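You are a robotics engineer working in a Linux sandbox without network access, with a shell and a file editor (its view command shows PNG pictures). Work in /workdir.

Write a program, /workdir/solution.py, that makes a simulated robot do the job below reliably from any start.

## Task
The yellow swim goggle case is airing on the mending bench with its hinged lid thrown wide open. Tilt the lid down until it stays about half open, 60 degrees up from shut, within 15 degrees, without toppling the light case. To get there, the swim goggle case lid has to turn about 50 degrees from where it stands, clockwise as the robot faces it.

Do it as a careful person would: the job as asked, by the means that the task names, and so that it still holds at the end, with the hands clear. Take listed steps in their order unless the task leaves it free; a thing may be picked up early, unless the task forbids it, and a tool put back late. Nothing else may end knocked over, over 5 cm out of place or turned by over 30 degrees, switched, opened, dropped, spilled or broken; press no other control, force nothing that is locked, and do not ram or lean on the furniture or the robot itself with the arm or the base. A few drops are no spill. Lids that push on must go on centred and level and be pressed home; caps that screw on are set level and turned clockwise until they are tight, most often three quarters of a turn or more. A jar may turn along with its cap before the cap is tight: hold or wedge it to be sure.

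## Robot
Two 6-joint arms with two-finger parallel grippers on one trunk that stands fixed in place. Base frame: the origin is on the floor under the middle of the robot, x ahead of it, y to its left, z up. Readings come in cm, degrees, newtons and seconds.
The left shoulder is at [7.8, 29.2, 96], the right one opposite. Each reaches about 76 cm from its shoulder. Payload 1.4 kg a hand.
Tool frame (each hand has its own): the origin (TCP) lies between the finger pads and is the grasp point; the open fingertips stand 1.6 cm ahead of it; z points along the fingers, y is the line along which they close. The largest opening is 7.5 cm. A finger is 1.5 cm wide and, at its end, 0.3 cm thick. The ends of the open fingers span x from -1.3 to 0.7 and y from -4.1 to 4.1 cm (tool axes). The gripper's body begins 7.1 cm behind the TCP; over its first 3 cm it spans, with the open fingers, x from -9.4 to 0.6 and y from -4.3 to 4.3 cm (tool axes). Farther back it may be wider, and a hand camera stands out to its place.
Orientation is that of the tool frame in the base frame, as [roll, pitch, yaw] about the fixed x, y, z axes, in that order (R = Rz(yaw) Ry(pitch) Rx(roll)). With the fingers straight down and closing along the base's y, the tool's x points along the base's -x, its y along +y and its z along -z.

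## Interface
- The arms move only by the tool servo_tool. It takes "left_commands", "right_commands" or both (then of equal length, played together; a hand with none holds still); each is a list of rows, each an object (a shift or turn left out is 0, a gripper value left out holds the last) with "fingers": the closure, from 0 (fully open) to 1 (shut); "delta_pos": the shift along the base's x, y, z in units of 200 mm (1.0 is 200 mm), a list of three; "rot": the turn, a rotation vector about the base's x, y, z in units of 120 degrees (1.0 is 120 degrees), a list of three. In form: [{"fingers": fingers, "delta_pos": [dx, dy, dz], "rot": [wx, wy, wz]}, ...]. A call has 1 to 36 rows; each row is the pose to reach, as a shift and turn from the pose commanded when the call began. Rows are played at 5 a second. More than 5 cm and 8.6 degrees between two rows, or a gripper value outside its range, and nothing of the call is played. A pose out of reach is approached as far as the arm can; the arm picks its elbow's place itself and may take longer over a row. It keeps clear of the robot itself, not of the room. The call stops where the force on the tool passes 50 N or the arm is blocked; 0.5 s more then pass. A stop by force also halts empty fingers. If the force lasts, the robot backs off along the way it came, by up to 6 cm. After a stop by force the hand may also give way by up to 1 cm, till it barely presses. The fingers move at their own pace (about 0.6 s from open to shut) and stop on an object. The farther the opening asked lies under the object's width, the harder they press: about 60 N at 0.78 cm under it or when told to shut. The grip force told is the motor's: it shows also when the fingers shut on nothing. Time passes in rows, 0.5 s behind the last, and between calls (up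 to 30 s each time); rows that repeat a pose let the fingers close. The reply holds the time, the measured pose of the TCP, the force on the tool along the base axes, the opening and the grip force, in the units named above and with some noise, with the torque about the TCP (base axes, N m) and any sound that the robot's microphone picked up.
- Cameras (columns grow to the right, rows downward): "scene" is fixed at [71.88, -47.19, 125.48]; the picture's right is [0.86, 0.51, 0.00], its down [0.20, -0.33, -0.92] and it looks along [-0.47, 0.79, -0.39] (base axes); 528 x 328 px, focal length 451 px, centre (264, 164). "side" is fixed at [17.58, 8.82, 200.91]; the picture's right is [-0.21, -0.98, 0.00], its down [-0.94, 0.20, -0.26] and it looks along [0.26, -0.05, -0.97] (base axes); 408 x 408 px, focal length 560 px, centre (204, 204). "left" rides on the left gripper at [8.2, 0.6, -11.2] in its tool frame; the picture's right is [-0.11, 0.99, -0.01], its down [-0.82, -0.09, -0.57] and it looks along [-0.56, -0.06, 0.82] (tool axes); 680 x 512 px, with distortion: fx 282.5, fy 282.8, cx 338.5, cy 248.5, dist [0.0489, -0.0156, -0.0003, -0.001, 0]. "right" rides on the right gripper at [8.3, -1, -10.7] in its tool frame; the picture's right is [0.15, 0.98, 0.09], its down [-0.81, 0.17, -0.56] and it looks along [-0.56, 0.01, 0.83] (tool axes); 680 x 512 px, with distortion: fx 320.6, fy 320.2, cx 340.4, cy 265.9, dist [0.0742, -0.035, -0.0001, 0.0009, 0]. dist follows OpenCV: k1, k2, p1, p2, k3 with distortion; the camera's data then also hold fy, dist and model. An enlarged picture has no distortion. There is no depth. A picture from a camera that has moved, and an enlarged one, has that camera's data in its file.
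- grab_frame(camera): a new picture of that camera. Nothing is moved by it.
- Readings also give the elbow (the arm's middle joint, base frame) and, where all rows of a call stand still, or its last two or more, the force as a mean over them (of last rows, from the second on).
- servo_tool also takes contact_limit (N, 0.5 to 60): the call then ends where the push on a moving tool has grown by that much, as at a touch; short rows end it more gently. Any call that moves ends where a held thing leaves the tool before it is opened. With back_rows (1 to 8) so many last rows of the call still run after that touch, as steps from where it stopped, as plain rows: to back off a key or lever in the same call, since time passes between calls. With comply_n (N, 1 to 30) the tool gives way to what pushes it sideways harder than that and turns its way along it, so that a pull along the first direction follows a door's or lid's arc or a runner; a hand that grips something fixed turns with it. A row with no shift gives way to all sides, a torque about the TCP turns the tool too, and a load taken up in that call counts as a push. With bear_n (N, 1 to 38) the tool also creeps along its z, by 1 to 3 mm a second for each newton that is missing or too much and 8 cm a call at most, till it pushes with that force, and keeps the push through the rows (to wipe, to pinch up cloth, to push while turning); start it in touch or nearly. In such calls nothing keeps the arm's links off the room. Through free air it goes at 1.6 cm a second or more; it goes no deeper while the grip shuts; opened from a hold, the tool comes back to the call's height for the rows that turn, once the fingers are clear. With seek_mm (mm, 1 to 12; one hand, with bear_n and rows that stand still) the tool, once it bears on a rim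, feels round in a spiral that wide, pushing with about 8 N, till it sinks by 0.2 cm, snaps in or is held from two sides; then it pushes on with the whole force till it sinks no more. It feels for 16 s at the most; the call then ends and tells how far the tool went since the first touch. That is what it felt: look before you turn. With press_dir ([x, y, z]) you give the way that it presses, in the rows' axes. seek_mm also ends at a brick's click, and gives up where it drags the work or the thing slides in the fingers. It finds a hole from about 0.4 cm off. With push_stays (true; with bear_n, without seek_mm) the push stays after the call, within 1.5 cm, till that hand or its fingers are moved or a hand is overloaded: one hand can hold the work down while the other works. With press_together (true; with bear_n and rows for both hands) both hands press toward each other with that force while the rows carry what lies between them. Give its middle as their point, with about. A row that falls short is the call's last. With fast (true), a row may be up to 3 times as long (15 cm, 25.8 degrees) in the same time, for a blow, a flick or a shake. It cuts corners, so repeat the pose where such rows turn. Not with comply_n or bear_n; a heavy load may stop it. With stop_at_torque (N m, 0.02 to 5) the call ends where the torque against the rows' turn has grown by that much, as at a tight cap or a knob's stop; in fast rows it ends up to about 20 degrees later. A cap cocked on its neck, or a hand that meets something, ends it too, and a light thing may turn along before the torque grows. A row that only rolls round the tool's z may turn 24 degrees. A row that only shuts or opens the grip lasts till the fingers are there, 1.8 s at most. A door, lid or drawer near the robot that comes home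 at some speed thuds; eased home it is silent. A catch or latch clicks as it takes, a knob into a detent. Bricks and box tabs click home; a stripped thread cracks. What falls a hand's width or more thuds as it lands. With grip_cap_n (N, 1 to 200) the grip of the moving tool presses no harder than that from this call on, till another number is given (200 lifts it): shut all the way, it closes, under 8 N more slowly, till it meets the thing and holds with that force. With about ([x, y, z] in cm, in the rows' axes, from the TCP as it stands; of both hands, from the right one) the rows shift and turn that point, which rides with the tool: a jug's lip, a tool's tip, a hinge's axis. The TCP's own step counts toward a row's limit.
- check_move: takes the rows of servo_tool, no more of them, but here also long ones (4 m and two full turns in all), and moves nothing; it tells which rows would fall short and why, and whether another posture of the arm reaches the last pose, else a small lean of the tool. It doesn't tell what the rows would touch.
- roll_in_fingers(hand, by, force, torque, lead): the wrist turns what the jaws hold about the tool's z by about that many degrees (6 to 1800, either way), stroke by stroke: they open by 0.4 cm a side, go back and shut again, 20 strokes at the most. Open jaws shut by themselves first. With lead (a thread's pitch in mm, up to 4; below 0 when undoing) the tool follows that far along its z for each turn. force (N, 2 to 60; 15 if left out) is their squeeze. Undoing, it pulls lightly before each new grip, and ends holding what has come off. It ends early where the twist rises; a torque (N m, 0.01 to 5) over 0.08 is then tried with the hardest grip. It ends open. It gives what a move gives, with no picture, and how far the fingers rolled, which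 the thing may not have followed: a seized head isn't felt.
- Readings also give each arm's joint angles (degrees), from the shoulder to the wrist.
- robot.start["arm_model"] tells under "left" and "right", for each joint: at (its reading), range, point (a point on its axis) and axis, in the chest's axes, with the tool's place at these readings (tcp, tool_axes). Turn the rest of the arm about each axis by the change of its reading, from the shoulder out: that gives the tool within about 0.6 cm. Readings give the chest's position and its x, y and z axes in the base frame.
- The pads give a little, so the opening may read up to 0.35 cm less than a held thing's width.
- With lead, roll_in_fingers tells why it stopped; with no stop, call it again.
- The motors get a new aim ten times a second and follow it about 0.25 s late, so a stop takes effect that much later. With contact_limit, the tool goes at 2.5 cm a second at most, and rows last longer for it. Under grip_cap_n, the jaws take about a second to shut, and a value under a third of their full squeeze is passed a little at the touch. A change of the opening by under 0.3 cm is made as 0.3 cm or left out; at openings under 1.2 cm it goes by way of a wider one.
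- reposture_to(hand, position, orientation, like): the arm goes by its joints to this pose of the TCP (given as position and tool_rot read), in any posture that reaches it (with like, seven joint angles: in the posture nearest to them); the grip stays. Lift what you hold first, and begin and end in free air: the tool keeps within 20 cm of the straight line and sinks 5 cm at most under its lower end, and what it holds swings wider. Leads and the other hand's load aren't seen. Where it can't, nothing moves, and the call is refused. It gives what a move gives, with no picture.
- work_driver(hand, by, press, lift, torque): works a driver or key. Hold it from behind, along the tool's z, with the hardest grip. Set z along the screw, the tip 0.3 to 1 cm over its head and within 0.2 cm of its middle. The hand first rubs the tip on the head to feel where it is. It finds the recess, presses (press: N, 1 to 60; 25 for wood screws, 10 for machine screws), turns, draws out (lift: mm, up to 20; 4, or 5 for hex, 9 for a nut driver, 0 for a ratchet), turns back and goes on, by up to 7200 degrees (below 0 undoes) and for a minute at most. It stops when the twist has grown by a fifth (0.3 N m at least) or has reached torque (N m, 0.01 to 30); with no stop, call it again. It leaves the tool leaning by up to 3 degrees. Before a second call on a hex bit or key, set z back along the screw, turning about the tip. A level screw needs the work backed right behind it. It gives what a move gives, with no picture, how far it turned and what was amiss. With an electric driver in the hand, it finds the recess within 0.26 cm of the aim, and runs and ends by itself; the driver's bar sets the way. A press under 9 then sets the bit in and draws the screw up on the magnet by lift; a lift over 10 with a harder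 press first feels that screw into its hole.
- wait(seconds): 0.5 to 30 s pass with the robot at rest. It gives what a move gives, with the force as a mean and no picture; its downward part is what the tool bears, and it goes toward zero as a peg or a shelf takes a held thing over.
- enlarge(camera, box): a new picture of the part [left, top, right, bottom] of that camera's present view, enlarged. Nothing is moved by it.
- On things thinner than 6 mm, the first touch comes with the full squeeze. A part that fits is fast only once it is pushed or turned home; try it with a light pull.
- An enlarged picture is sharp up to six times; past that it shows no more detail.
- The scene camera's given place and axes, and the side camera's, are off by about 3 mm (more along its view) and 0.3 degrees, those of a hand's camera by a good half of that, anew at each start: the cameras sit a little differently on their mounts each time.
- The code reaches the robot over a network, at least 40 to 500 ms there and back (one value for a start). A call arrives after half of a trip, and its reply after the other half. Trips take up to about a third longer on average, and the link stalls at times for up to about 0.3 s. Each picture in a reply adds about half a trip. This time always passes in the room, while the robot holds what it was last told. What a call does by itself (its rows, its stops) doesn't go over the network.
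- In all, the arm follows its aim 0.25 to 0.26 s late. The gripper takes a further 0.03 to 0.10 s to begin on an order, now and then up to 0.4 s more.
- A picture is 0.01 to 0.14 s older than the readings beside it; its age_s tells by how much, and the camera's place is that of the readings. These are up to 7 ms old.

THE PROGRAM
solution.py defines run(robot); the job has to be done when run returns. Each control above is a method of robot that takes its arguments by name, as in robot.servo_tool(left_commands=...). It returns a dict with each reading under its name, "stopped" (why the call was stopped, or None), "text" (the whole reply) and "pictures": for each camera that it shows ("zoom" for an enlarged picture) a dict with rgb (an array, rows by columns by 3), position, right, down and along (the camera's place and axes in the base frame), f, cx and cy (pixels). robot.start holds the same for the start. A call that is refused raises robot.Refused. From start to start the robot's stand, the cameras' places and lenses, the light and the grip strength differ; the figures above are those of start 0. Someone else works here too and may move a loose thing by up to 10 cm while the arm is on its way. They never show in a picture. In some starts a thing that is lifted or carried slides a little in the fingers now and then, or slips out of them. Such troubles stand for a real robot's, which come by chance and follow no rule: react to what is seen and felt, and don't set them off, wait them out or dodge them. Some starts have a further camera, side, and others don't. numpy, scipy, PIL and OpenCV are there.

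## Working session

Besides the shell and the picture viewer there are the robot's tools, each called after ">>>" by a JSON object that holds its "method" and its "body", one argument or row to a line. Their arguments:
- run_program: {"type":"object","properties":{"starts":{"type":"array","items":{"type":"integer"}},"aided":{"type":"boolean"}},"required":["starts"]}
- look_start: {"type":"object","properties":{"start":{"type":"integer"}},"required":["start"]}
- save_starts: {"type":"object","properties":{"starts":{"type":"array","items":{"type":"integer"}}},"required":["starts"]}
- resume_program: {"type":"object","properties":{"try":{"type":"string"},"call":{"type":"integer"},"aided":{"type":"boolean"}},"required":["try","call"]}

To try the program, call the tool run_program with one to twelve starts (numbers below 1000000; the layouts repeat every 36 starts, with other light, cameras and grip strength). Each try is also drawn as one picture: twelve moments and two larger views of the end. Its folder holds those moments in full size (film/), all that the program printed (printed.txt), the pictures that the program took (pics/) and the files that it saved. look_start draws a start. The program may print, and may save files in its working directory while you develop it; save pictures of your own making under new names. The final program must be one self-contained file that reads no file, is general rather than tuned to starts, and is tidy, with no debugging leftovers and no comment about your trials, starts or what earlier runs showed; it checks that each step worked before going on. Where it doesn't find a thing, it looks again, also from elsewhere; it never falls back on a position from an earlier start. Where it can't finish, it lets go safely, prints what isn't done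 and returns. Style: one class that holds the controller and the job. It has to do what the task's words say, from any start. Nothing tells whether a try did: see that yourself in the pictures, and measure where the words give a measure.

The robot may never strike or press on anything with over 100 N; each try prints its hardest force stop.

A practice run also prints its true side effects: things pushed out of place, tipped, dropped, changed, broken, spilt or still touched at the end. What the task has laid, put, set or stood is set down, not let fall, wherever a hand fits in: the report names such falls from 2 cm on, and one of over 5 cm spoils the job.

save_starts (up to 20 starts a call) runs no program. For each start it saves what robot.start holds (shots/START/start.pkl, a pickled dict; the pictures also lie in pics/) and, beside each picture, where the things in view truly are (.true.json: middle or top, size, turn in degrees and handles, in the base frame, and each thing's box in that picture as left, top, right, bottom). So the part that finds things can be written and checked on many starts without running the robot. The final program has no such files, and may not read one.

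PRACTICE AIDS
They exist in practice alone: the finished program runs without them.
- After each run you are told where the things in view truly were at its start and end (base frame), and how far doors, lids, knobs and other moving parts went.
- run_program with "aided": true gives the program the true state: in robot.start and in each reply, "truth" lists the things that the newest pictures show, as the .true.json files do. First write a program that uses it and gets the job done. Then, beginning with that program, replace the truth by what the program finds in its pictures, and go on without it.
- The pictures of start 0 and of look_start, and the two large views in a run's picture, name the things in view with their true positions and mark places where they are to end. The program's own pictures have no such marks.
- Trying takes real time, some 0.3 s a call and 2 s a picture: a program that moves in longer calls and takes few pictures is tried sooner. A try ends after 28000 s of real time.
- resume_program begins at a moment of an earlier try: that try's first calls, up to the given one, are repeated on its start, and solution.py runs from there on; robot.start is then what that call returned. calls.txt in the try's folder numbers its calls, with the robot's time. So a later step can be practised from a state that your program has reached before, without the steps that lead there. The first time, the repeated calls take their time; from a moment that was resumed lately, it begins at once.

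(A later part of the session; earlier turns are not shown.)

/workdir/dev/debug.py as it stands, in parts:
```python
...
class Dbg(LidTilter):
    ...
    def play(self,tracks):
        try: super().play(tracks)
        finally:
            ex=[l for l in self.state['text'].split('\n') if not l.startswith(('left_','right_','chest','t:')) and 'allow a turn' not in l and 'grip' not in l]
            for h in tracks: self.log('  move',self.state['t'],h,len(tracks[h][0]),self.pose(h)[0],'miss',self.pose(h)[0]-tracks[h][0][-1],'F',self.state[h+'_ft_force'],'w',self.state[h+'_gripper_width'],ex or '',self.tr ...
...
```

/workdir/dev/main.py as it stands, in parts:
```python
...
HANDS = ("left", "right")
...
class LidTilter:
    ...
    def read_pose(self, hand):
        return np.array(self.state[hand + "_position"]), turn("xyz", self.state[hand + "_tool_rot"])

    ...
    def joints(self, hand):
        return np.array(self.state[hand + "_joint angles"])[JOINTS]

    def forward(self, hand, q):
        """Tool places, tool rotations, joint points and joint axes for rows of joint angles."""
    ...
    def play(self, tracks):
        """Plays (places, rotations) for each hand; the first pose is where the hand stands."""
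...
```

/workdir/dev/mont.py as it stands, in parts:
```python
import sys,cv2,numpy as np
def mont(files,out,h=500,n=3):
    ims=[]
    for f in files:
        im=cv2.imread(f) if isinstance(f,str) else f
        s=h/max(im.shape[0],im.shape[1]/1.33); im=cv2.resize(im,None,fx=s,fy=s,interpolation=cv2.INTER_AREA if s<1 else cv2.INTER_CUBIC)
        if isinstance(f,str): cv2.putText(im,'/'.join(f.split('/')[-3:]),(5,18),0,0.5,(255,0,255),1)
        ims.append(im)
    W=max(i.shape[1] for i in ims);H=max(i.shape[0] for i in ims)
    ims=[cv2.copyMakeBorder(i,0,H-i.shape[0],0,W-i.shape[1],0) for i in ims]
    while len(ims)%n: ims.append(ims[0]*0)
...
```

View /workdir/dev/m.jpg

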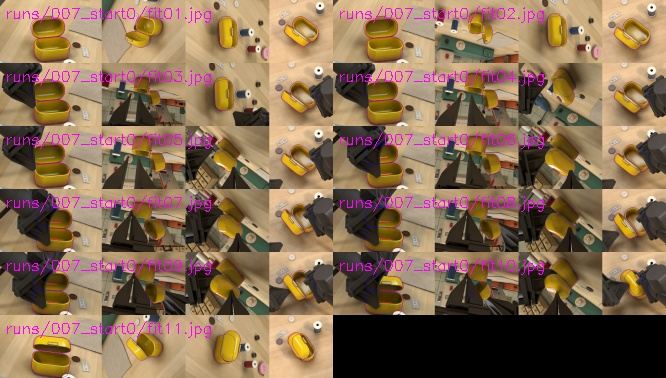

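```bash
cd /workdir && python3 - <<'EOF'
s=open('dev/debug.py').read()
s=s.replace('''        try: super().play(tracks)
        finally:
''','''        if not hasattr(self,'cmdp'): self.cmdp={h:self.read_pose(h) for h in HANDS}; self.jl=[]
        q0={h:self.joints(h) for h in HANDS}
        try: super().play(tracks)
        finally:
            for h,(P,R) in tracks.items():
                p,r=self.cmdp[h]; self.cmdp[h]=p,r=p+P[-1]-P[0],R[-1]@R[0].T@r
                pm,rm=self.read_pose(h); pl,_,pts,ax=self.forward(h,self.joints(h))
                J=np.concatenate([np.cross(ax,pl[:,None]-pts),ax],2)[0]
                e=np.degrees(np.linalg.solve(J.T,np.r_[p-pm,Rotation.from_matrix(r@rm.T).as_rotvec()]))
                self.jl.append((h,self.state['t'],self.joints(h),self.joints(h)-q0[h],e,pl[0]-pm)); pickle.dump(self.jl,open('joints.pkl','wb'))
''')
open('dev/debug.py','w').write(s)
open('dev/stack.py','w').write('''import sys,cv2,numpy as np
out,ncol=sys.argv[1],int(sys.argv[2]); ims=[]
for f in sys.argv[3:]:
    im=cv2.imread(f); cv2.putText(im,f.replace('runs/',''),(3,14),0,.5,(255,0,255),1); ims.append(im)
W=max(i.shape[1] for i in ims); H=max(i.shape[0] for i in ims)
ims=[np.pad(i,((0,H-i.shape[0]),(0,W-i.shape[1]),(0,0))) for i in ims]
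while len(ims)%ncol: ims.append(ims[0]*0)
m=np.vstack([np.hstack(ims[i:i+ncol]) for i in range(0,len(ims),ncol)])
k=min(1,1700/m.shape[1],1500/m.shape[0]); cv2.imwrite(out,cv2.resize(m,None,fx=k,fy=k,interpolation=cv2.INTER_AREA))
''')
EOF
cat dev/main.py dev/debug.py > solution.py; python3 dev/stack.py dev/m.jpg 1 runs/007_start0/fit{06,07,08,10}.jpg
```

```text
(no output)
```

View /workdir/dev/m.jpg

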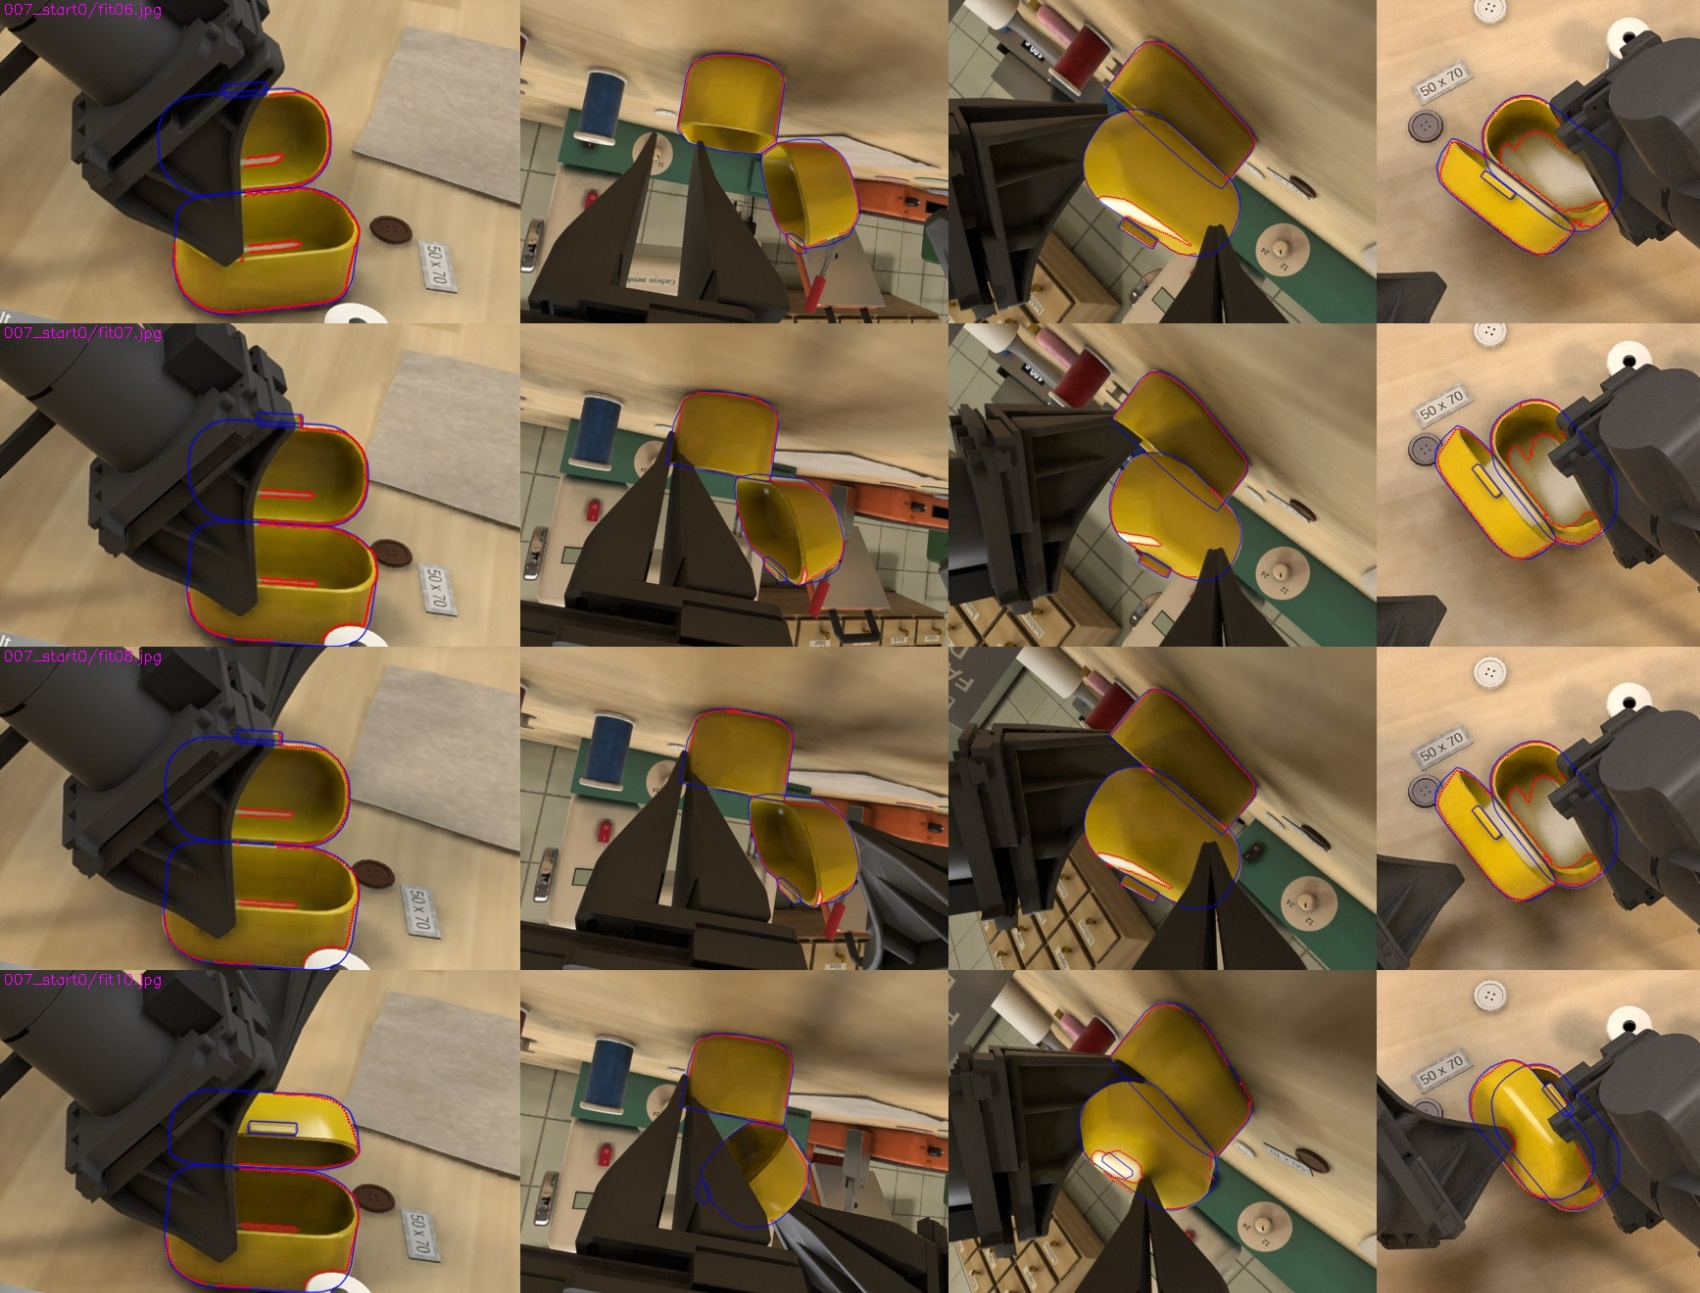

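>>> {"method": "run_program", "body": {
  "starts": [8,11,10],
  "aided": true
}}

```text
start 8: the program ran to its end; ended at 247 s after 222 calls; force stops 0; side effects: none; picture: runs/008_start8/film.png
truly, at the start (base frame, cm): swim goggle case lid middle [58.2, 8.3, 104.4], turned to 110.0 degrees (shut 0.0, open 110.0); fabric dye box middle [58.6, 31.6, 107.0], turned -128.0 degrees; vinegar bottle middle [55.2, -18.7, 111.5], turned 125.0 degrees; swim goggle case middle [63.1, 6.3, 100.4], turned 68.0 degrees
truly, at the end (base frame, cm): swim goggle case lid middle [56.9, 8.5, 104.4], turned to 110.0 degrees (shut 0.0, open 110.0); vinegar bottle middle [55.2, -18.7, 111.5], turned 125.0 degrees; fabric dye box middle [58.6, 31.6, 107.0], turned -128.0 degrees; dry shampoo can middle [69.0, -16.8, 109.2], turned -68.0 degrees; swim goggle case middle [61.6, 5.9, 100.4], turned 61.0 degrees
truly, parts that move: swim goggle case lid turns from 0 (shut) to 110 (open) degrees: 110 at the start, 110 to 110 on the way, 110 at the end; stitch count dial turns from 0 (shut) to 90 (open) degrees: 0 at the start, 0 to 0 on the way, 0 at the end; sewing machine power switch turns from -10 (shut) to 10 (open) degrees: -10 at the start, -10 to -10 on the way, -10 at the end; sewing machine run switch turns from -10 (shut) to 10 (open) degrees: -10 at the start, -10 to -10 on the way, -10 at the end
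Trouble: the fingers did not get hold of the case's wall.
Trouble: the fingers did not get hold of the case's wall.
Trouble: the fingers did not get hold of the case's wall.
Trouble: the fingers did not get hold of the case's wall.
Not done: the lid stands 111 degrees open; 60 were asked for.

start 11: the program ran to its end; ended at 204 s after 200 calls; force stops 0; side effects: goggle case was pushed out of place; picture: runs/008_start11/film.png
truly, at the start (base frame, cm): swim goggle case lid middle [61.2, 7.2, 104.3], turned to 110.0 degrees (shut 0.0, open 110.0); swim goggle case middle [66.6, 9.1, 100.0], turned 110.0 degrees
truly, at the end (base frame, cm): swim goggle case lid middle [53.6, 10.1, 104.3], turned to 110.0 degrees (shut 0.0, open 110.0); swim goggle case middle [58.9, 12.5, 100.0], turned 114.0 degrees
truly, parts that move: swim goggle case lid turns from 0 (shut) to 110 (open) degrees: 110 at the start, 110 to 110 on the way, 110 at the end; stitch count dial turns from 0 (shut) to 90 (open) degrees: 0 at the start, 0 to 0 on the way, 0 at the end; shuttle cover turns from 0 (shut) to 80 (open) degrees: -0 at the start, -0 to -0 on the way, -0 at the end; sewing machine power switch turns from -10 (shut) to 10 (open) degrees: -10 at the start, -10 to -10 on the way, -10 at the end; thread tension dial turns from 0 (shut) to 180 (open) degrees: 90 at the start, 90 to 90 on the way, 90 at the end; sewing machine run switch turns from -10 (shut) to 10 (open) degrees: -10 at the start, -10 to -10 on the way, -10 at the end
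Trouble: the left hand did not get to its place.
Trouble: the left hand did not get to its place.
Trouble: the left hand did not get to its place.
Trouble: the left hand did not get to its place.
Not done: the lid stands 112 degrees open; 60 were asked for.

start 10: the program ran to its end; ended at 188 s after 182 calls; force stops 0; side effects: none; picture: runs/008_start10/film.png
truly, at the start (base frame, cm): swim goggle case lid middle [61.0, 4.0, 94.0], turned to 104.5 degrees (shut 0.0, open 110.0); roll-on deodorant middle [59.3, 26.7, 92.4], turned -129.0 degrees; swim goggle case middle [65.7, 6.7, 89.5], turned 121.0 degrees; thread spool middle [75.6, -24.1, 90.0], turned 172.0 degrees; sewing tape measure middle [77.1, -36.3, 88.2], turned -140.0 degrees; size tab middle [77.7, -10.0, 87.5], turned -62.0 degrees; iron-on patch middle [81.3, 42.2, 87.5], turned 170.0 degrees; thread spool middle [81.1, -17.4, 90.0], turned -178.0 degrees
truly, at the end (base frame, cm): swim goggle case lid middle [60.7, 6.3, 95.1], turned to 62.9 degrees (shut 0.0, open 110.0); roll-on deodorant middle [59.3, 26.7, 92.4], turned -129.0 degrees
truly, parts that move: swim goggle case lid turns from 0 (shut) to 110 (open) degrees: 104.5 at the start, 60.8 to 107.8 on the way, 62.9 at the end; shuttle cover turns from 0 (shut) to 80 (open) degrees: -0 at the start, -0 to -0 on the way, -0 at the end; stitch count dial turns from 0 (shut) to 90 (open) degrees: 0 at the start, 0 to 0 on the way, 0 at the end; thread tension dial turns from 0 (shut) to 180 (open) degrees: 90 at the start, 90 to 90 on the way, 90 at the end; sewing machine power switch turns from -10 (shut) to 10 (open) degrees: -10 at the start, -10 to -10 on the way, -10 at the end
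Trouble: the fingers did not get hold of the case's wall.
Trouble: the fingers did not get hold of the case's wall.
Done: the lid stands 63 degrees open; 60 were asked for.
```

```bash
cd /workdir && for s in 8 11 10; do echo == $s; awk '/^PLAN/{print} /^FIT 5 /{p=1} p{print} /TROUBLE/{if(p)exit}' runs/008_start$s/log.txt | grep -v bias | sed 's/{.*}//' | cut -c1-200; done; grep -E "PLAN|w 0\.[1-5]" runs/008_start10/log.txt | cut -c1-200; python3 dev/stack.py dev/m.jpg 1 runs/008_start8/fit07.jpg runs/008_start10/fit07.jpg runs/008_start11/fit06.jpg
```

```text
== 8
PLAN [('right', (60, 30), 2.71, array([27., 45., 44., 32., 80., -6.])), ('left', (-15, 20, -50, 0.0), 0.24, array([ 25.,   4., 113.,  -6., 106.,  56.]))] 1.7
FIT 5 True 0.64 [ 63.34   6.69 102.19 -21.96 110.95   5.53   1.77   0.75   0.51]  TRUE lid 110.0 front -22 [63.1, 6.3] [98.4, 102.4] tilt 0
  move 36.9 right 5 [ 63.39   1.72 103.33] miss [ 0.2   0.03 -0.35] F [-1.8, -0.6, -0.1] w 2.0  TRUE lid 110.0 front -22 [63.2, 6.3] [98.4, 102.4] tilt 0
  move 37.8 right 2 [ 63.37   1.74 103.38] miss [ 0.18  0.05 -0.3 ] F [4.0, 2.7, 1.8] w 2.0  TRUE lid 110.0 front -22 [63.2, 6.3] [98.4, 102.4] tilt 0
  move 38.8 right 2 [ 63.32   1.72 103.21] miss [ 0.13  0.03 -0.47] F [4.5, 1.5, 0.0] w 2.0  TRUE lid 110.0 front -22 [63.2, 6.3] [98.4, 102.4] tilt 0
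FIT 6 True 0.63 [ 63.32   6.6  102.24 -22.24 111.17   5.53   1.77   0.75   0.51]  TRUE lid 110.0 front -22 [63.2, 6.3] [98.4, 102.4] tilt 0
  move 41.4 right 3 [ 63.19   1.69 103.79] miss [0.04 0.09 0.06] F [3.1, 2.5, 0.0] w 2.0  TRUE lid 110.0 front -22 [63.2, 6.3] [98.4, 102.4] tilt 0
  move 43.1 right 6 [ 63.4    1.83 103.24] miss [-0.38 -0.26  1.61] F [4.8, 2.9, 4.5] w 2.0  TRUE lid 110.0 front -22 [63.2, 6.3] [98.4, 102.4] tilt 0
  move 44.6 right 5 [ 63.85   2.03 102.01] miss [ 0.07 -0.06  0.38] F [4.5, 2.0, 3.0] w 2.0  TRUE lid 110.0 front -22 [63.2, 6.3] [98.4, 102.4] tilt 0
  move 45.5 right 2 [ 63.82   2.21 101.9 ] miss [0.04 0.12 0.27] F [-9.0, -4.7, -2.0] w 2.0  TRUE lid 110.0 front -22 [63.2, 6.3] [98.4, 102.4] tilt 0
  move 47.4 right 6 [ 63.94   2.15 101.93] miss [ 0.12 -0.06  0.03] F [-7.4, -3.6, -0.5] w 1.68  TRUE lid 110.0 front -21 [63.1, 6.3] [98.4, 102.4] tilt 0
FIT 7 True 0.67 [ 63.22   6.73 102.2  -21.41 110.9    5.53   1.77   0.76   0.51]  TRUE lid 110.0 front -21 [63.1, 6.3] [98.4, 102.4] tilt 0
TROUBLE RuntimeError("the fingers did not get hold of the case's wall")
== 11
PLAN [('left', (60, 30), 3.19, array([  7.,  41.,  47.,  37.,  61., -18.])), ('right', (0, 20, 50, 0.0), 0.18, array([ 37.,  25.,  84.,   2., 107.,  56.]))] 1.4
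FIT 5 True 0.61 [ 66.02   9.15 103.05  19.06 110.96   5.79   1.77   0.75   0.51]  TRUE lid 110.0 front 20 [66.6, 9.1] [97.9, 102.1] tilt 0
  move 32.7 left 7 [ 66.63  14.33 104.31] miss [ 0.45 -0.03 -0.22] F [11.6, -0.1, 5.0] w 1.99  TRUE lid 110.0 front 20 [66.7, 9.1] [97.9, 102.1] tilt 0
  move 33.7 left 3 [ 66.52  14.3  104.27] miss [ 0.34 -0.06 -0.26] F [6.6, -0.6, 2.4] w 1.99  TRUE lid 110.0 front 20 [66.6, 9.1] [97.9, 102.1] tilt 0
  move 34.5 left 2 [ 66.14  14.35 104.39] miss [-0.04 -0.01 -0.14] F [13.4, -0.3, 3.4] w 1.99  TRUE lid 110.0 front 21 [66.5, 9.1] [97.9, 102.1] tilt 0
FIT 6 True 0.59 [ 65.87   9.19 103.06  20.53 111.     5.79   1.77   0.75   0.52]  TRUE lid 110.0 front 21 [66.5, 9.1] [97.9, 102.1] tilt 0
  move 36.6 left 5 [ 66.75  13.88 104.17] miss [ 0.24 -0.01  1.72] F [10.1, 1.0, 4.7] w 1.99  TRUE lid 110.0 front 20 [67.0, 8.7] [97.9, 102.1] tilt 0
  move 38.0 left 5 [ 66.85  13.79 104.04] miss [ 0.34 -0.1   1.59] F [-1.2, 0.1, 2.5] w 1.99  TRUE lid 110.0 front 20 [67.2, 8.6] [97.9, 102.1] tilt 0
  move 39.5 left 5 [ 66.74  13.83 103.89] miss [ 0.23 -0.06  1.44] F [-10.4, 2.0, -0.2] w 1.99  TRUE lid 110.0 front 20 [67.0, 8.6] [97.9, 102.1] tilt 0
TROUBLE RuntimeError('the left hand did not get to its place')
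== 10
PLAN [('left', (64, 37), 2.06, array([ 13.,  39.,  71.,  19.,  74., -13.])), ('right', (0, 20, 50, 0.0), 0.18, array([ 28.,  28., 104., -22.,  88.,  49.]))] 1.7
FIT 5 True 0.7 [ 65.55   6.96  92.29  30.77 104.86   5.73   1.8    0.77   0.52]  TRUE lid 104.5 front 31 [65.7, 6.7] [87.4, 91.6] tilt 0
  move 34.8 left 6 [65.2  12.09 94.55] miss [0.36 0.01 0.64] F [1.6, -0.8, 2.2] w 1.99  TRUE lid 104.5 front 31 [65.7, 6.7] [87.4, 91.6] tilt 0
  move 35.8 left 3 [64.92 12.02 93.85] miss [ 0.08 -0.06 -0.06] F [3.7, 0.0, 2.3] w 1.99  TRUE lid 104.5 front 31 [65.7, 6.7] [87.4, 91.6] tilt 0
FIT 6 True 0.75 [ 65.52   6.91  92.29  30.87 104.8    5.73   1.8    0.77   0.52]  TRUE lid 104.5 front 31 [65.7, 6.7] [87.4, 91.6] tilt 0
  move 38.4 left 6 [65.61 11.72 92.44] miss [0.15 0.13 0.62] F [-4.3, 1.9, 0.7] w 1.99  TRUE lid 104.5 front 31 [65.7, 6.7] [87.4, 91.6] tilt 0
  move 39.4 left 3 [65.73 11.53 92.25] miss [ 0.27 -0.06  0.43] F [-3.5, 1.6, 1.8] w 1.99  TRUE lid 104.6 front 31 [65.7, 6.7] [87.4, 91.6] tilt 0
  move 40.5 left 3 [65.73 11.52 92.2 ] miss [ 0.27 -0.07  0.38] F [-2.4, 0.9, 1.8] w 1.99  TRUE lid 104.6 front 31 [65.7, 6.7] [87.4, 91.6] tilt 0
  move 42.5 left 6 [65.72 11.47 92.19] miss [-0.01 -0.05 -0.01] F [-7.2, 2.6, 1.9] w 1.44  TRUE lid 105.0 front 29 [65.6, 6.7] [87.4, 91.6] tilt 0
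FIT 7 True 0.76 [ 65.44   6.84  92.25  29.68 105.46   5.73   1.8    0.77   0.52]  TRUE lid 105.0 front 29 [65.6, 6.7] [87.4, 91.6] tilt 0
TROUBLE RuntimeError("the fingers did not get hold of the case's wall")
PLAN [('left', (64, 37), 2.06, array([ 13.,  39.,  71.,  19.,  74., -13.])), ('right', (0, 20, 50, 0.0), 0.18, array([ 28.,  28., 104., -22.,  88.,  49.]))] 1.7
PLAN [('left', (68, 50), 1.86, array([ 14.,  46.,  51.,  44.,  79., -13.])), ('right', (0, 20, 50, 0.0), 0.18, array([ 26.,  28., 104., -22.,  79.,  46.]))] 1.6
PLAN [('left', (72, 32), 1.8, array([ 12.,  30.,  88.,   5.,  73., -11.])), ('right', (0, 20, 50, 0.0), 0.18, array([ 25.,  28., 105., -22.,  77.,  45.]))] 1.7
```

View /workdir/dev/m.jpg

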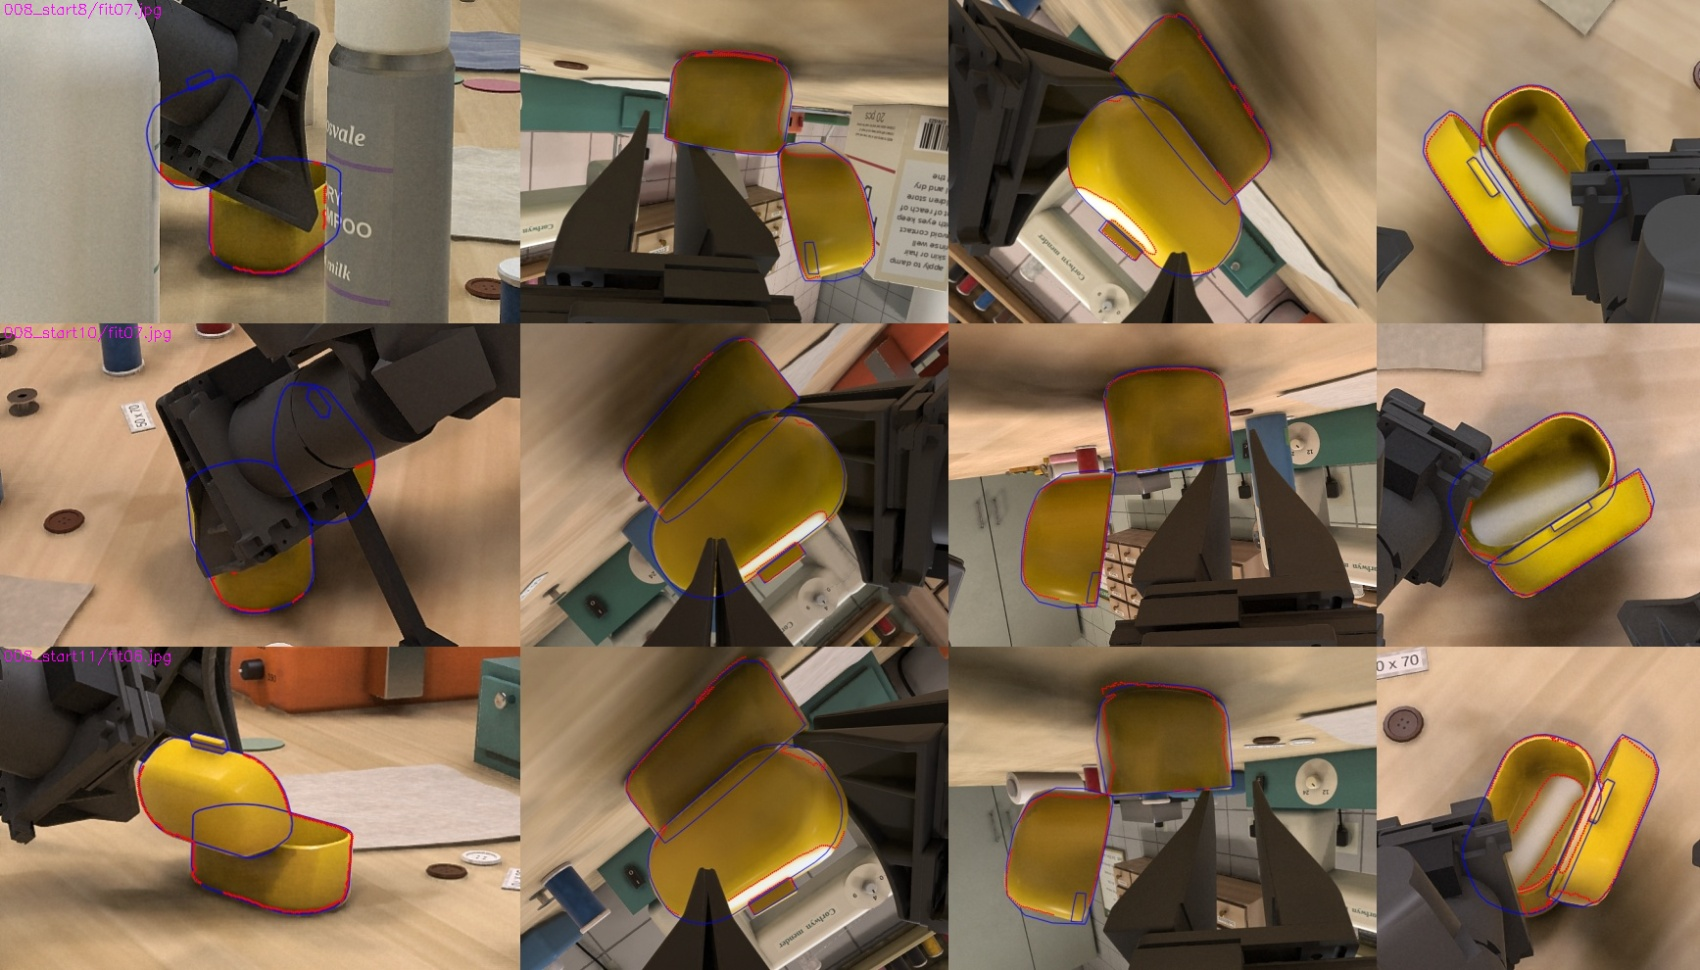

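```bash
cd /workdir && python3 - <<'EOF'
import pickle,numpy as np
np.set_printoptions(precision=2,suppress=True,linewidth=200)
import matplotlib
EOF
python3 - <<'EOF'
import pickle,numpy as np
np.set_printoptions(precision=2,suppress=True,linewidth=200)
for s in (8,10,11):
    L=pickle.load(open(f'/workdir/runs/008_start{s}/joints.pkl','rb'))
    for h in ('left','right'):
        dq=np.array([l[3] for l in L if l[0]==h]); e=np.array([l[4] for l in L if l[0]==h]); fk=np.array([l[5] for l in L if l[0]==h])
        print(s,h,len(e),'fk err',abs(fk).max(0))
        for sg in (1,-1):
            print('    ',sg,[ (f"{np.median(e[sg*dq[:,j]>0.5,j]):.2f}±{1.5*np.median(abs(e[sg*dq[:,j]>0.5,j]-np.median(e[sg*dq[:,j]>0.5,j]))):.2f}" if (sg*dq[:,j]>0.5).any() else '-') for j in range(6)])
L=pickle.load(open(f'/workdir/runs/008_start10/joints.pkl','rb'))
for l in L:
    if l[0]=='left' and l[1]<60: print(l[1],l[2],l[3],l[4])
for l in L:
    if l[0]=='right' and l[1]>140: print(l[1],l[2],l[3],l[4])
L=pickle.load(open(f'/workdir/runs/008_start11/joints.pkl','rb'))
for l in L:
    if l[0]=='left' and 20<l[1]<46: print(l[1],l[2],l[3],l[4])
EOF
grep -E " w (0\.[1-9]|1\.[0-7])" runs/008_start10/log.txt | cut -c1-200; tail -32 runs/008_start10/log.txt | grep -v bias | sed 's/{.*}//' | cut -c1-170
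```

```text
8 left 18 fk err [0.05 0.04 0.07]
     1 ['0.16±0.18', '0.37±0.06', '0.34±0.22', '0.44±0.15', '0.21±0.16', '0.19±0.19']
     -1 ['0.08±0.17', '-0.13±0.19', '-0.47±0.15', '-0.29±0.32', '0.04±0.53', '-0.27±0.14']
8 right 58 fk err [0.05 0.07 0.09]
     1 ['0.01±0.26', '0.78±0.28', '0.14±0.40', '0.24±0.54', '-0.01±0.32', '0.36±0.14']
     -1 ['-0.37±0.11', '-0.12±0.38', '-0.25±0.41', '-0.44±0.33', '-0.49±0.08', '-0.42±0.18']
10 left 41 fk err [0.07 0.06 0.08]
     1 ['-0.14±0.23', '0.70±0.36', '0.41±0.21', '0.21±0.43', '-0.08±0.13', '0.38±0.23']
     -1 ['-0.19±0.01', '-0.30±0.45', '-0.20±0.28', '-0.31±0.54', '-0.50±0.05', '-0.44±0.08']
10 right 18 fk err [0.06 0.05 0.08]
     1 ['0.28±0.14', '0.70±0.19', '0.45±0.23', '0.56±0.20', '0.14±0.20', '0.32±0.21']
     -1 ['-0.26±0.20', '-0.14±0.09', '-0.67±0.15', '-0.48±0.30', '-0.32±0.15', '-0.33±0.14']
11 left 52 fk err [0.04 0.07 0.08]
     1 ['0.13±0.16', '0.58±0.43', '0.25±0.34', '0.42±1.23', '0.27±0.29', '0.26±0.24']
     -1 ['-0.29±0.14', '-0.40±0.45', '-0.75±0.47', '0.62±1.04', '-0.11±0.34', '-0.45±0.23']
11 right 18 fk err [0.05 0.04 0.07]
     1 ['0.13±0.18', '0.46±0.28', '0.36±0.57', '0.30±0.30', '0.20±0.27', '0.28±0.21']
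     -1 ['-0.21±0.11', '-0.15±0.12', '-0.55±0.43', '-0.64±0.36', '0.10±0.10', '-0.36±0.09']
3.4 [ -0.1 -35.   99.8  65.4  89.8  -0.1] [  0.2 -61.5   6.7   5.8   0.1   0.1] [ 0.09 -0.01  0.22 -0.41  0.28  0.06]
7.2 [ 21.6 -35.1  95.6  64.8  89.6 -99.6] [ 21.7  -0.1  -4.2  -0.6  -0.2 -99.5] [-0.21  0.05 -0.4  -0.18 -0.35 -0.72]
16.1 [23.  -8.  78.3 57.3 82.7 -7. ] [  1.4  27.1 -17.3  -7.5  -6.9  92.6] [ 0.22  0.58 -0.63 -0.13 -0.4   0.19]
22.6 [ 13.1  38.3  70.8  19.8  73.6 -12.3] [ -9.9  46.3  -7.5 -37.5  -9.1  -5.3] [-0.19  1.02 -0.96 -0.33 -0.46 -0.26]
34.8 [13.1 40.3 72.2 11.6 73.6 -6.7] [ 0.   2.   1.4 -8.2  0.   5.6] [ 0.03  0.84  0.29 -0.65  0.17  0.46]
35.8 [13.2 40.4 73.3 11.  74.  -5.9] [ 0.1  0.1  1.1 -0.6  0.4  0.8] [ 0.11  0.68  0.27 -0.26  0.58  0.4 ]
38.4 [13.6 42.4 73.3  8.3 74.5 -5.6] [ 0.4  2.   0.  -2.7  0.5  0.3] [ 0.27  1.21  0.25 -0.03  0.61  0.29]
39.4 [13.7 42.8 73.2  7.8 74.6 -5.6] [ 0.1  0.4 -0.1 -0.5  0.1  0. ] [0.26 1.33 0.36 0.71 0.53 0.16]
40.5 [13.7 42.9 73.2  7.7 74.5 -5.6] [ 0.   0.1  0.  -0.1 -0.1  0. ] [0.28 1.39 0.48 1.51 0.6  0.05]
42.5 [13.8 43.  73.   8.  74.6 -5.6] [ 0.1  0.1 -0.2  0.3  0.1  0. ] [0.21 1.34 0.63 1.31 0.52 0.09]
45.3 [13.8 43.  73.1  7.9 74.6 -5.6] [ 0.   0.   0.1 -0.1  0.   0. ] [0.21 1.35 0.41 1.53 0.43 0.03]
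48.1 [13.  36.8 78.2 12.7 74.3 -5.8] [-0.8 -6.2  5.1  4.8 -0.3 -0.2] [-0.18 -1.11  0.76  0.21 -0.19 -0.42]
142.1 [ 24.7  27.9 105.6 -22.1  75.9  45.3] [ 11.1  24.5 -11.4 -13.6   9.8   5.8] [ 0.28  0.67 -0.53 -0.71  0.37  0.32]
156.6 [ 25.3  34.6  99.1 -24.6  75.   46.5] [ 0.6  6.7 -6.5 -2.5 -0.8  1.3] [ 0.14  0.74 -0.78 -0.07 -0.36  0.17]
161.8 [ 25.8  37.7  87.6 -16.5  74.6  46.6] [  0.5   3.1 -11.5   8.1  -0.4   0.1] [ 0.23  0.88 -0.7   0.41 -0.3   0.27]
164.7 [ 25.9  39.9  83.2 -13.5  74.7  46.6] [ 0.1  2.2 -4.4  3.   0.1  0. ] [ 0.24  0.7  -0.38  0.3  -0.13  0.19]
168.6 [ 24.9  30.7  95.5 -14.8  73.6  46.3] [-1.  -9.2 12.3 -1.3 -1.1 -0.3] [-0.26 -1.01  0.69 -0.8  -0.49 -0.13]
179.1 [  20.5  -32.9   91.5   67.8   88.3 -100.8] [  -4.4  -63.7   -4.    82.6   14.6 -147.1] [ 0.24 -0.07 -0.57  0.68  0.36 -0.33]
186.0 [  22.   -34.9   94.    66.1   89.9 -100.6] [ 1.5 -2.   2.5 -1.7  1.6  0.2] [ 0.39 -0.18  0.48 -0.44  0.65  0.38]
20.2 [  7.   40.4  47.   37.2  61.  -18.1] [  5.3  45.9 -25.7 -22.1   3.5   4.6] [ 0.2   1.36 -1.72  0.19  0.27  0.14]
32.7 [  8.4  40.8  54.7  25.4  64.5 -11.7] [  1.4   0.4   7.6 -11.8   3.5   6.4] [ 0.24  0.03 -0.02 -0.11  0.46  0.4 ]
33.7 [  8.4  40.2  55.7  24.8  64.6 -11.3] [ 0.  -0.6  1.  -0.6  0.1  0.4] [ 0.27 -0.77  0.54  0.37  0.59  0.19]
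34.5 [  8.5  39.4  56.8  24.8  64.6 -11.3] [ 0.1 -0.8  1.1  0.   0.   0. ] [ 0.31 -0.75  0.21  0.54  0.77  0.06]
36.6 [  9.2  38.9  59.6  19.9  66.2 -10.6] [ 0.7 -0.5  2.8 -4.9  1.6  0.7] [0.31 0.23 0.74 1.53 0.72 0.26]
38.0 [  9.2  38.9  60.   19.1  66.4 -10.1] [ 0.   0.   0.4 -0.8  0.2  0.5] [ 0.27  1.17  0.71  3.49  0.65 -0.08]
39.5 [  9.3  39.3  59.   20.6  66.6 -10.2] [ 0.1  0.4 -1.   1.5  0.2 -0.1] [ 0.22  1.79  1.65  3.83  0.51 -0.31]
42.2 [  8.   35.6  60.8  28.2  65.7 -11. ] [-1.3 -3.7  1.8  7.6 -0.9 -0.8] [-0.3  -0.52  0.68  1.96 -0.07 -0.58]
  move 42.5 left 6 [65.72 11.47 92.19] miss [-0.01 -0.05 -0.01] F [-7.2, 2.6, 1.9] w 1.44  TRUE lid 105.0 front 29 [65.6, 6.7] [87.4, 91.6] tilt 0
  move 98.5 left 6 [64.08 12.29 91.73] miss [ 0.03 -0.02  0.03] F [-3.2, 1.2, 0.6] w 1.27  TRUE lid 106.9 front 36 [64.3, 7.5] [87.4, 91.6] tilt 0
  move 153.5 left 6 [63.55 12.13 92.08] miss [ 0.03 -0.02  0.  ] F [-3.0, 1.7, 2.8] w 1.15  TRUE lid 107.8 front 40 [63.9, 7.7] [87.4, 91.6] tilt 0
  move 142.1 right 12 [54.21 -0.44 95.4 ] miss [-0.19 -0.83 -0.8 ] F [-3.9, -1.7, 0.4] w 0.07  TRUE lid 107.3 front 40 [63.9, 7.6] [87.4, 91.6] tilt 0
FIT 19 True 0.7 [ 63.72   7.83  92.18  39.76 107.44   5.77   1.79   0.76   0.52]  TRUE lid 107.3 front 40 [63.9, 7.6] [87.4, 91.6] tilt 0
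  move 144.8 left 6 [62.94 12.85 94.44] miss [0.38 0.07 0.73] F [-3.8, 0.5, 0.7] w 1.97  TRUE lid 107.3 front 40 [63.9, 7.6] [87.4, 91.6] tilt 0
  move 145.8 left 3 [62.78 12.71 93.83] miss [ 0.22 -0.07  0.12] F [0.5, 0.5, 1.4] w 1.97  TRUE lid 107.3 front 40 [63.9, 7.6] [87.4, 91.6] tilt 0
  move 146.7 left 2 [62.63 12.79 93.59] miss [ 0.07  0.01 -0.12] F [0.8, -1.3, 1.6] w 1.97  TRUE lid 107.3 front 40 [63.9, 7.6] [87.4, 91.6] tilt 0
FIT 20 True 0.76 [ 63.69   7.75  92.18  39.84 107.46   5.77   1.79   0.76   0.52]  TRUE lid 107.3 front 40 [63.9, 7.6] [87.4, 91.6] tilt 0
  move 149.3 left 6 [63.15 12.45 92.44] miss [-0.05  0.17  0.83] F [-5.7, 1.8, 1.5] w 1.97  TRUE lid 107.4 front 40 [63.9, 7.6] [87.4, 91.6] tilt 0
  move 150.3 left 3 [63.47 12.17 92.13] miss [ 0.27 -0.11  0.52] F [-3.4, 1.0, 2.5] w 1.97  TRUE lid 107.4 front 40 [63.9, 7.6] [87.4, 91.6] tilt 0
  move 151.3 left 3 [63.52 12.15 92.08] miss [ 0.32 -0.13  0.47] F [-2.8, 1.6, 2.8] w 1.97  TRUE lid 107.4 front 40 [63.9, 7.6] [87.4, 91.6] tilt 0
  move 153.5 left 6 [63.55 12.13 92.08] miss [ 0.03 -0.02  0.  ] F [-3.0, 1.7, 2.8] w 1.15  TRUE lid 107.8 front 40 [63.9, 7.7] [87.4, 91.6] tilt 0
FIT 21 True 0.63 [ 63.74   7.77  92.16  39.95 108.11   5.77   1.79   0.76   0.52]  TRUE lid 107.8 front 40 [63.9, 7.7] [87.4, 91.6] tilt 0
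  move 156.6 right 8 [56.4   1.81 94.42] miss [ 0.13 -0.    0.12] F [-4.1, -2.4, 2.5] w 0.07  TRUE lid 107.8 front 40 [63.9, 7.7] [87.4, 91.6] tilt 0
FIT 22 True 0.64 [ 63.77   7.73  92.16  40.07 108.1    5.77   1.78   0.76   0.52]  TRUE lid 107.8 front 40 [63.9, 7.7] [87.4, 91.6] tilt 0
  move 161.8 right 19 [58.61  3.54 96.91] miss [ 0.15 -0.03  0.39] F [-5.0, -3.3, -0.1] w 0.07  TRUE lid 76.5 front 42 [64.1, 7.7] [87.4, 91.6] tilt 0
FIT 23 True 0.61 [63.96  7.8  92.15 42.7  77.44  5.77  1.78  0.76  0.52]  TRUE lid 76.5 front 42 [64.1, 7.7] [87.4, 91.6] tilt 0
  move 164.7 right 7 [59.47  4.06 96.98] miss [0.06 0.06 0.04] F [-5.3, -3.5, -0.6] w 0.07  TRUE lid 61.5 front 42 [64.1, 7.7] [87.4, 91.6] tilt 0
FIT 24 True 0.76 [63.93  7.85 92.16 42.57 61.4   5.76  1.78  0.76  0.52]  TRUE lid 61.5 front 42 [64.1, 7.7] [87.4, 91.6] tilt 0
  move 168.6 right 12 [55.97  1.49 97.5 ] miss [-0.02  0.5  -1.31] F [5.2, 2.1, 0.0] w 0.07  TRUE lid 60.8 front 42 [64.1, 7.7] [87.4, 91.6] tilt 0
  move 170.5 left 6 [63.54 12.27 92.1 ] miss [-0.03  0.02 -0.05] F [-4.2, 1.3, 3.5] w 2.02  TRUE lid 60.9 front 43 [64.1, 7.7] [87.4, 91.6] tilt 0
  move 173.3 left 12 [60.45 13.81 93.11] miss [-0.55 -0.06 -2.99] F [5.9, -2.1, -0.6] w 2.02  TRUE lid 62.9 front 51 [62.7, 8.8] [87.4, 91.6] tilt 0
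  move 179.1 right 27 [ 31.19 -24.85 121.91] miss [ 0.21 -0.32  0.12] F [0.9, -2.3, -2.5] w 0.07  TRUE lid 62.9 front 51 [62.7, 8.8] [87.4, 91.6] tilt 0
  move 185.1 left 28 [ 31.63  24.87 121.48] miss [ 0.65  0.34 -0.5 ] F [0.2, -1.8, 4.7] w 2.02  TRUE lid 62.9 front 51 
  move 186.0 left 2 [ 31.58  24.93 120.96] miss [ 0.62  0.35 -0.97] F [0.7, -0.1, 4.2] w 2.02  TRUE lid 62.9 front 51 
  move 186.0 right 2 [ 30.82 -24.79 121.72] miss [-0.15 -0.21 -0.21] F [0.5, -1.1, 2.2] w 0.07  TRUE lid 62.9 front 51 
FIT 25 True 0.84 [62.47  9.06 92.36 50.85 63.13  5.83  1.76  0.75  0.52]  TRUE lid 62.9 front 51 Traceback (most recent call last):
  File "<stdin>", line 3, in <module>
ModuleNotFoundError: No module named 'matplotlib'
```

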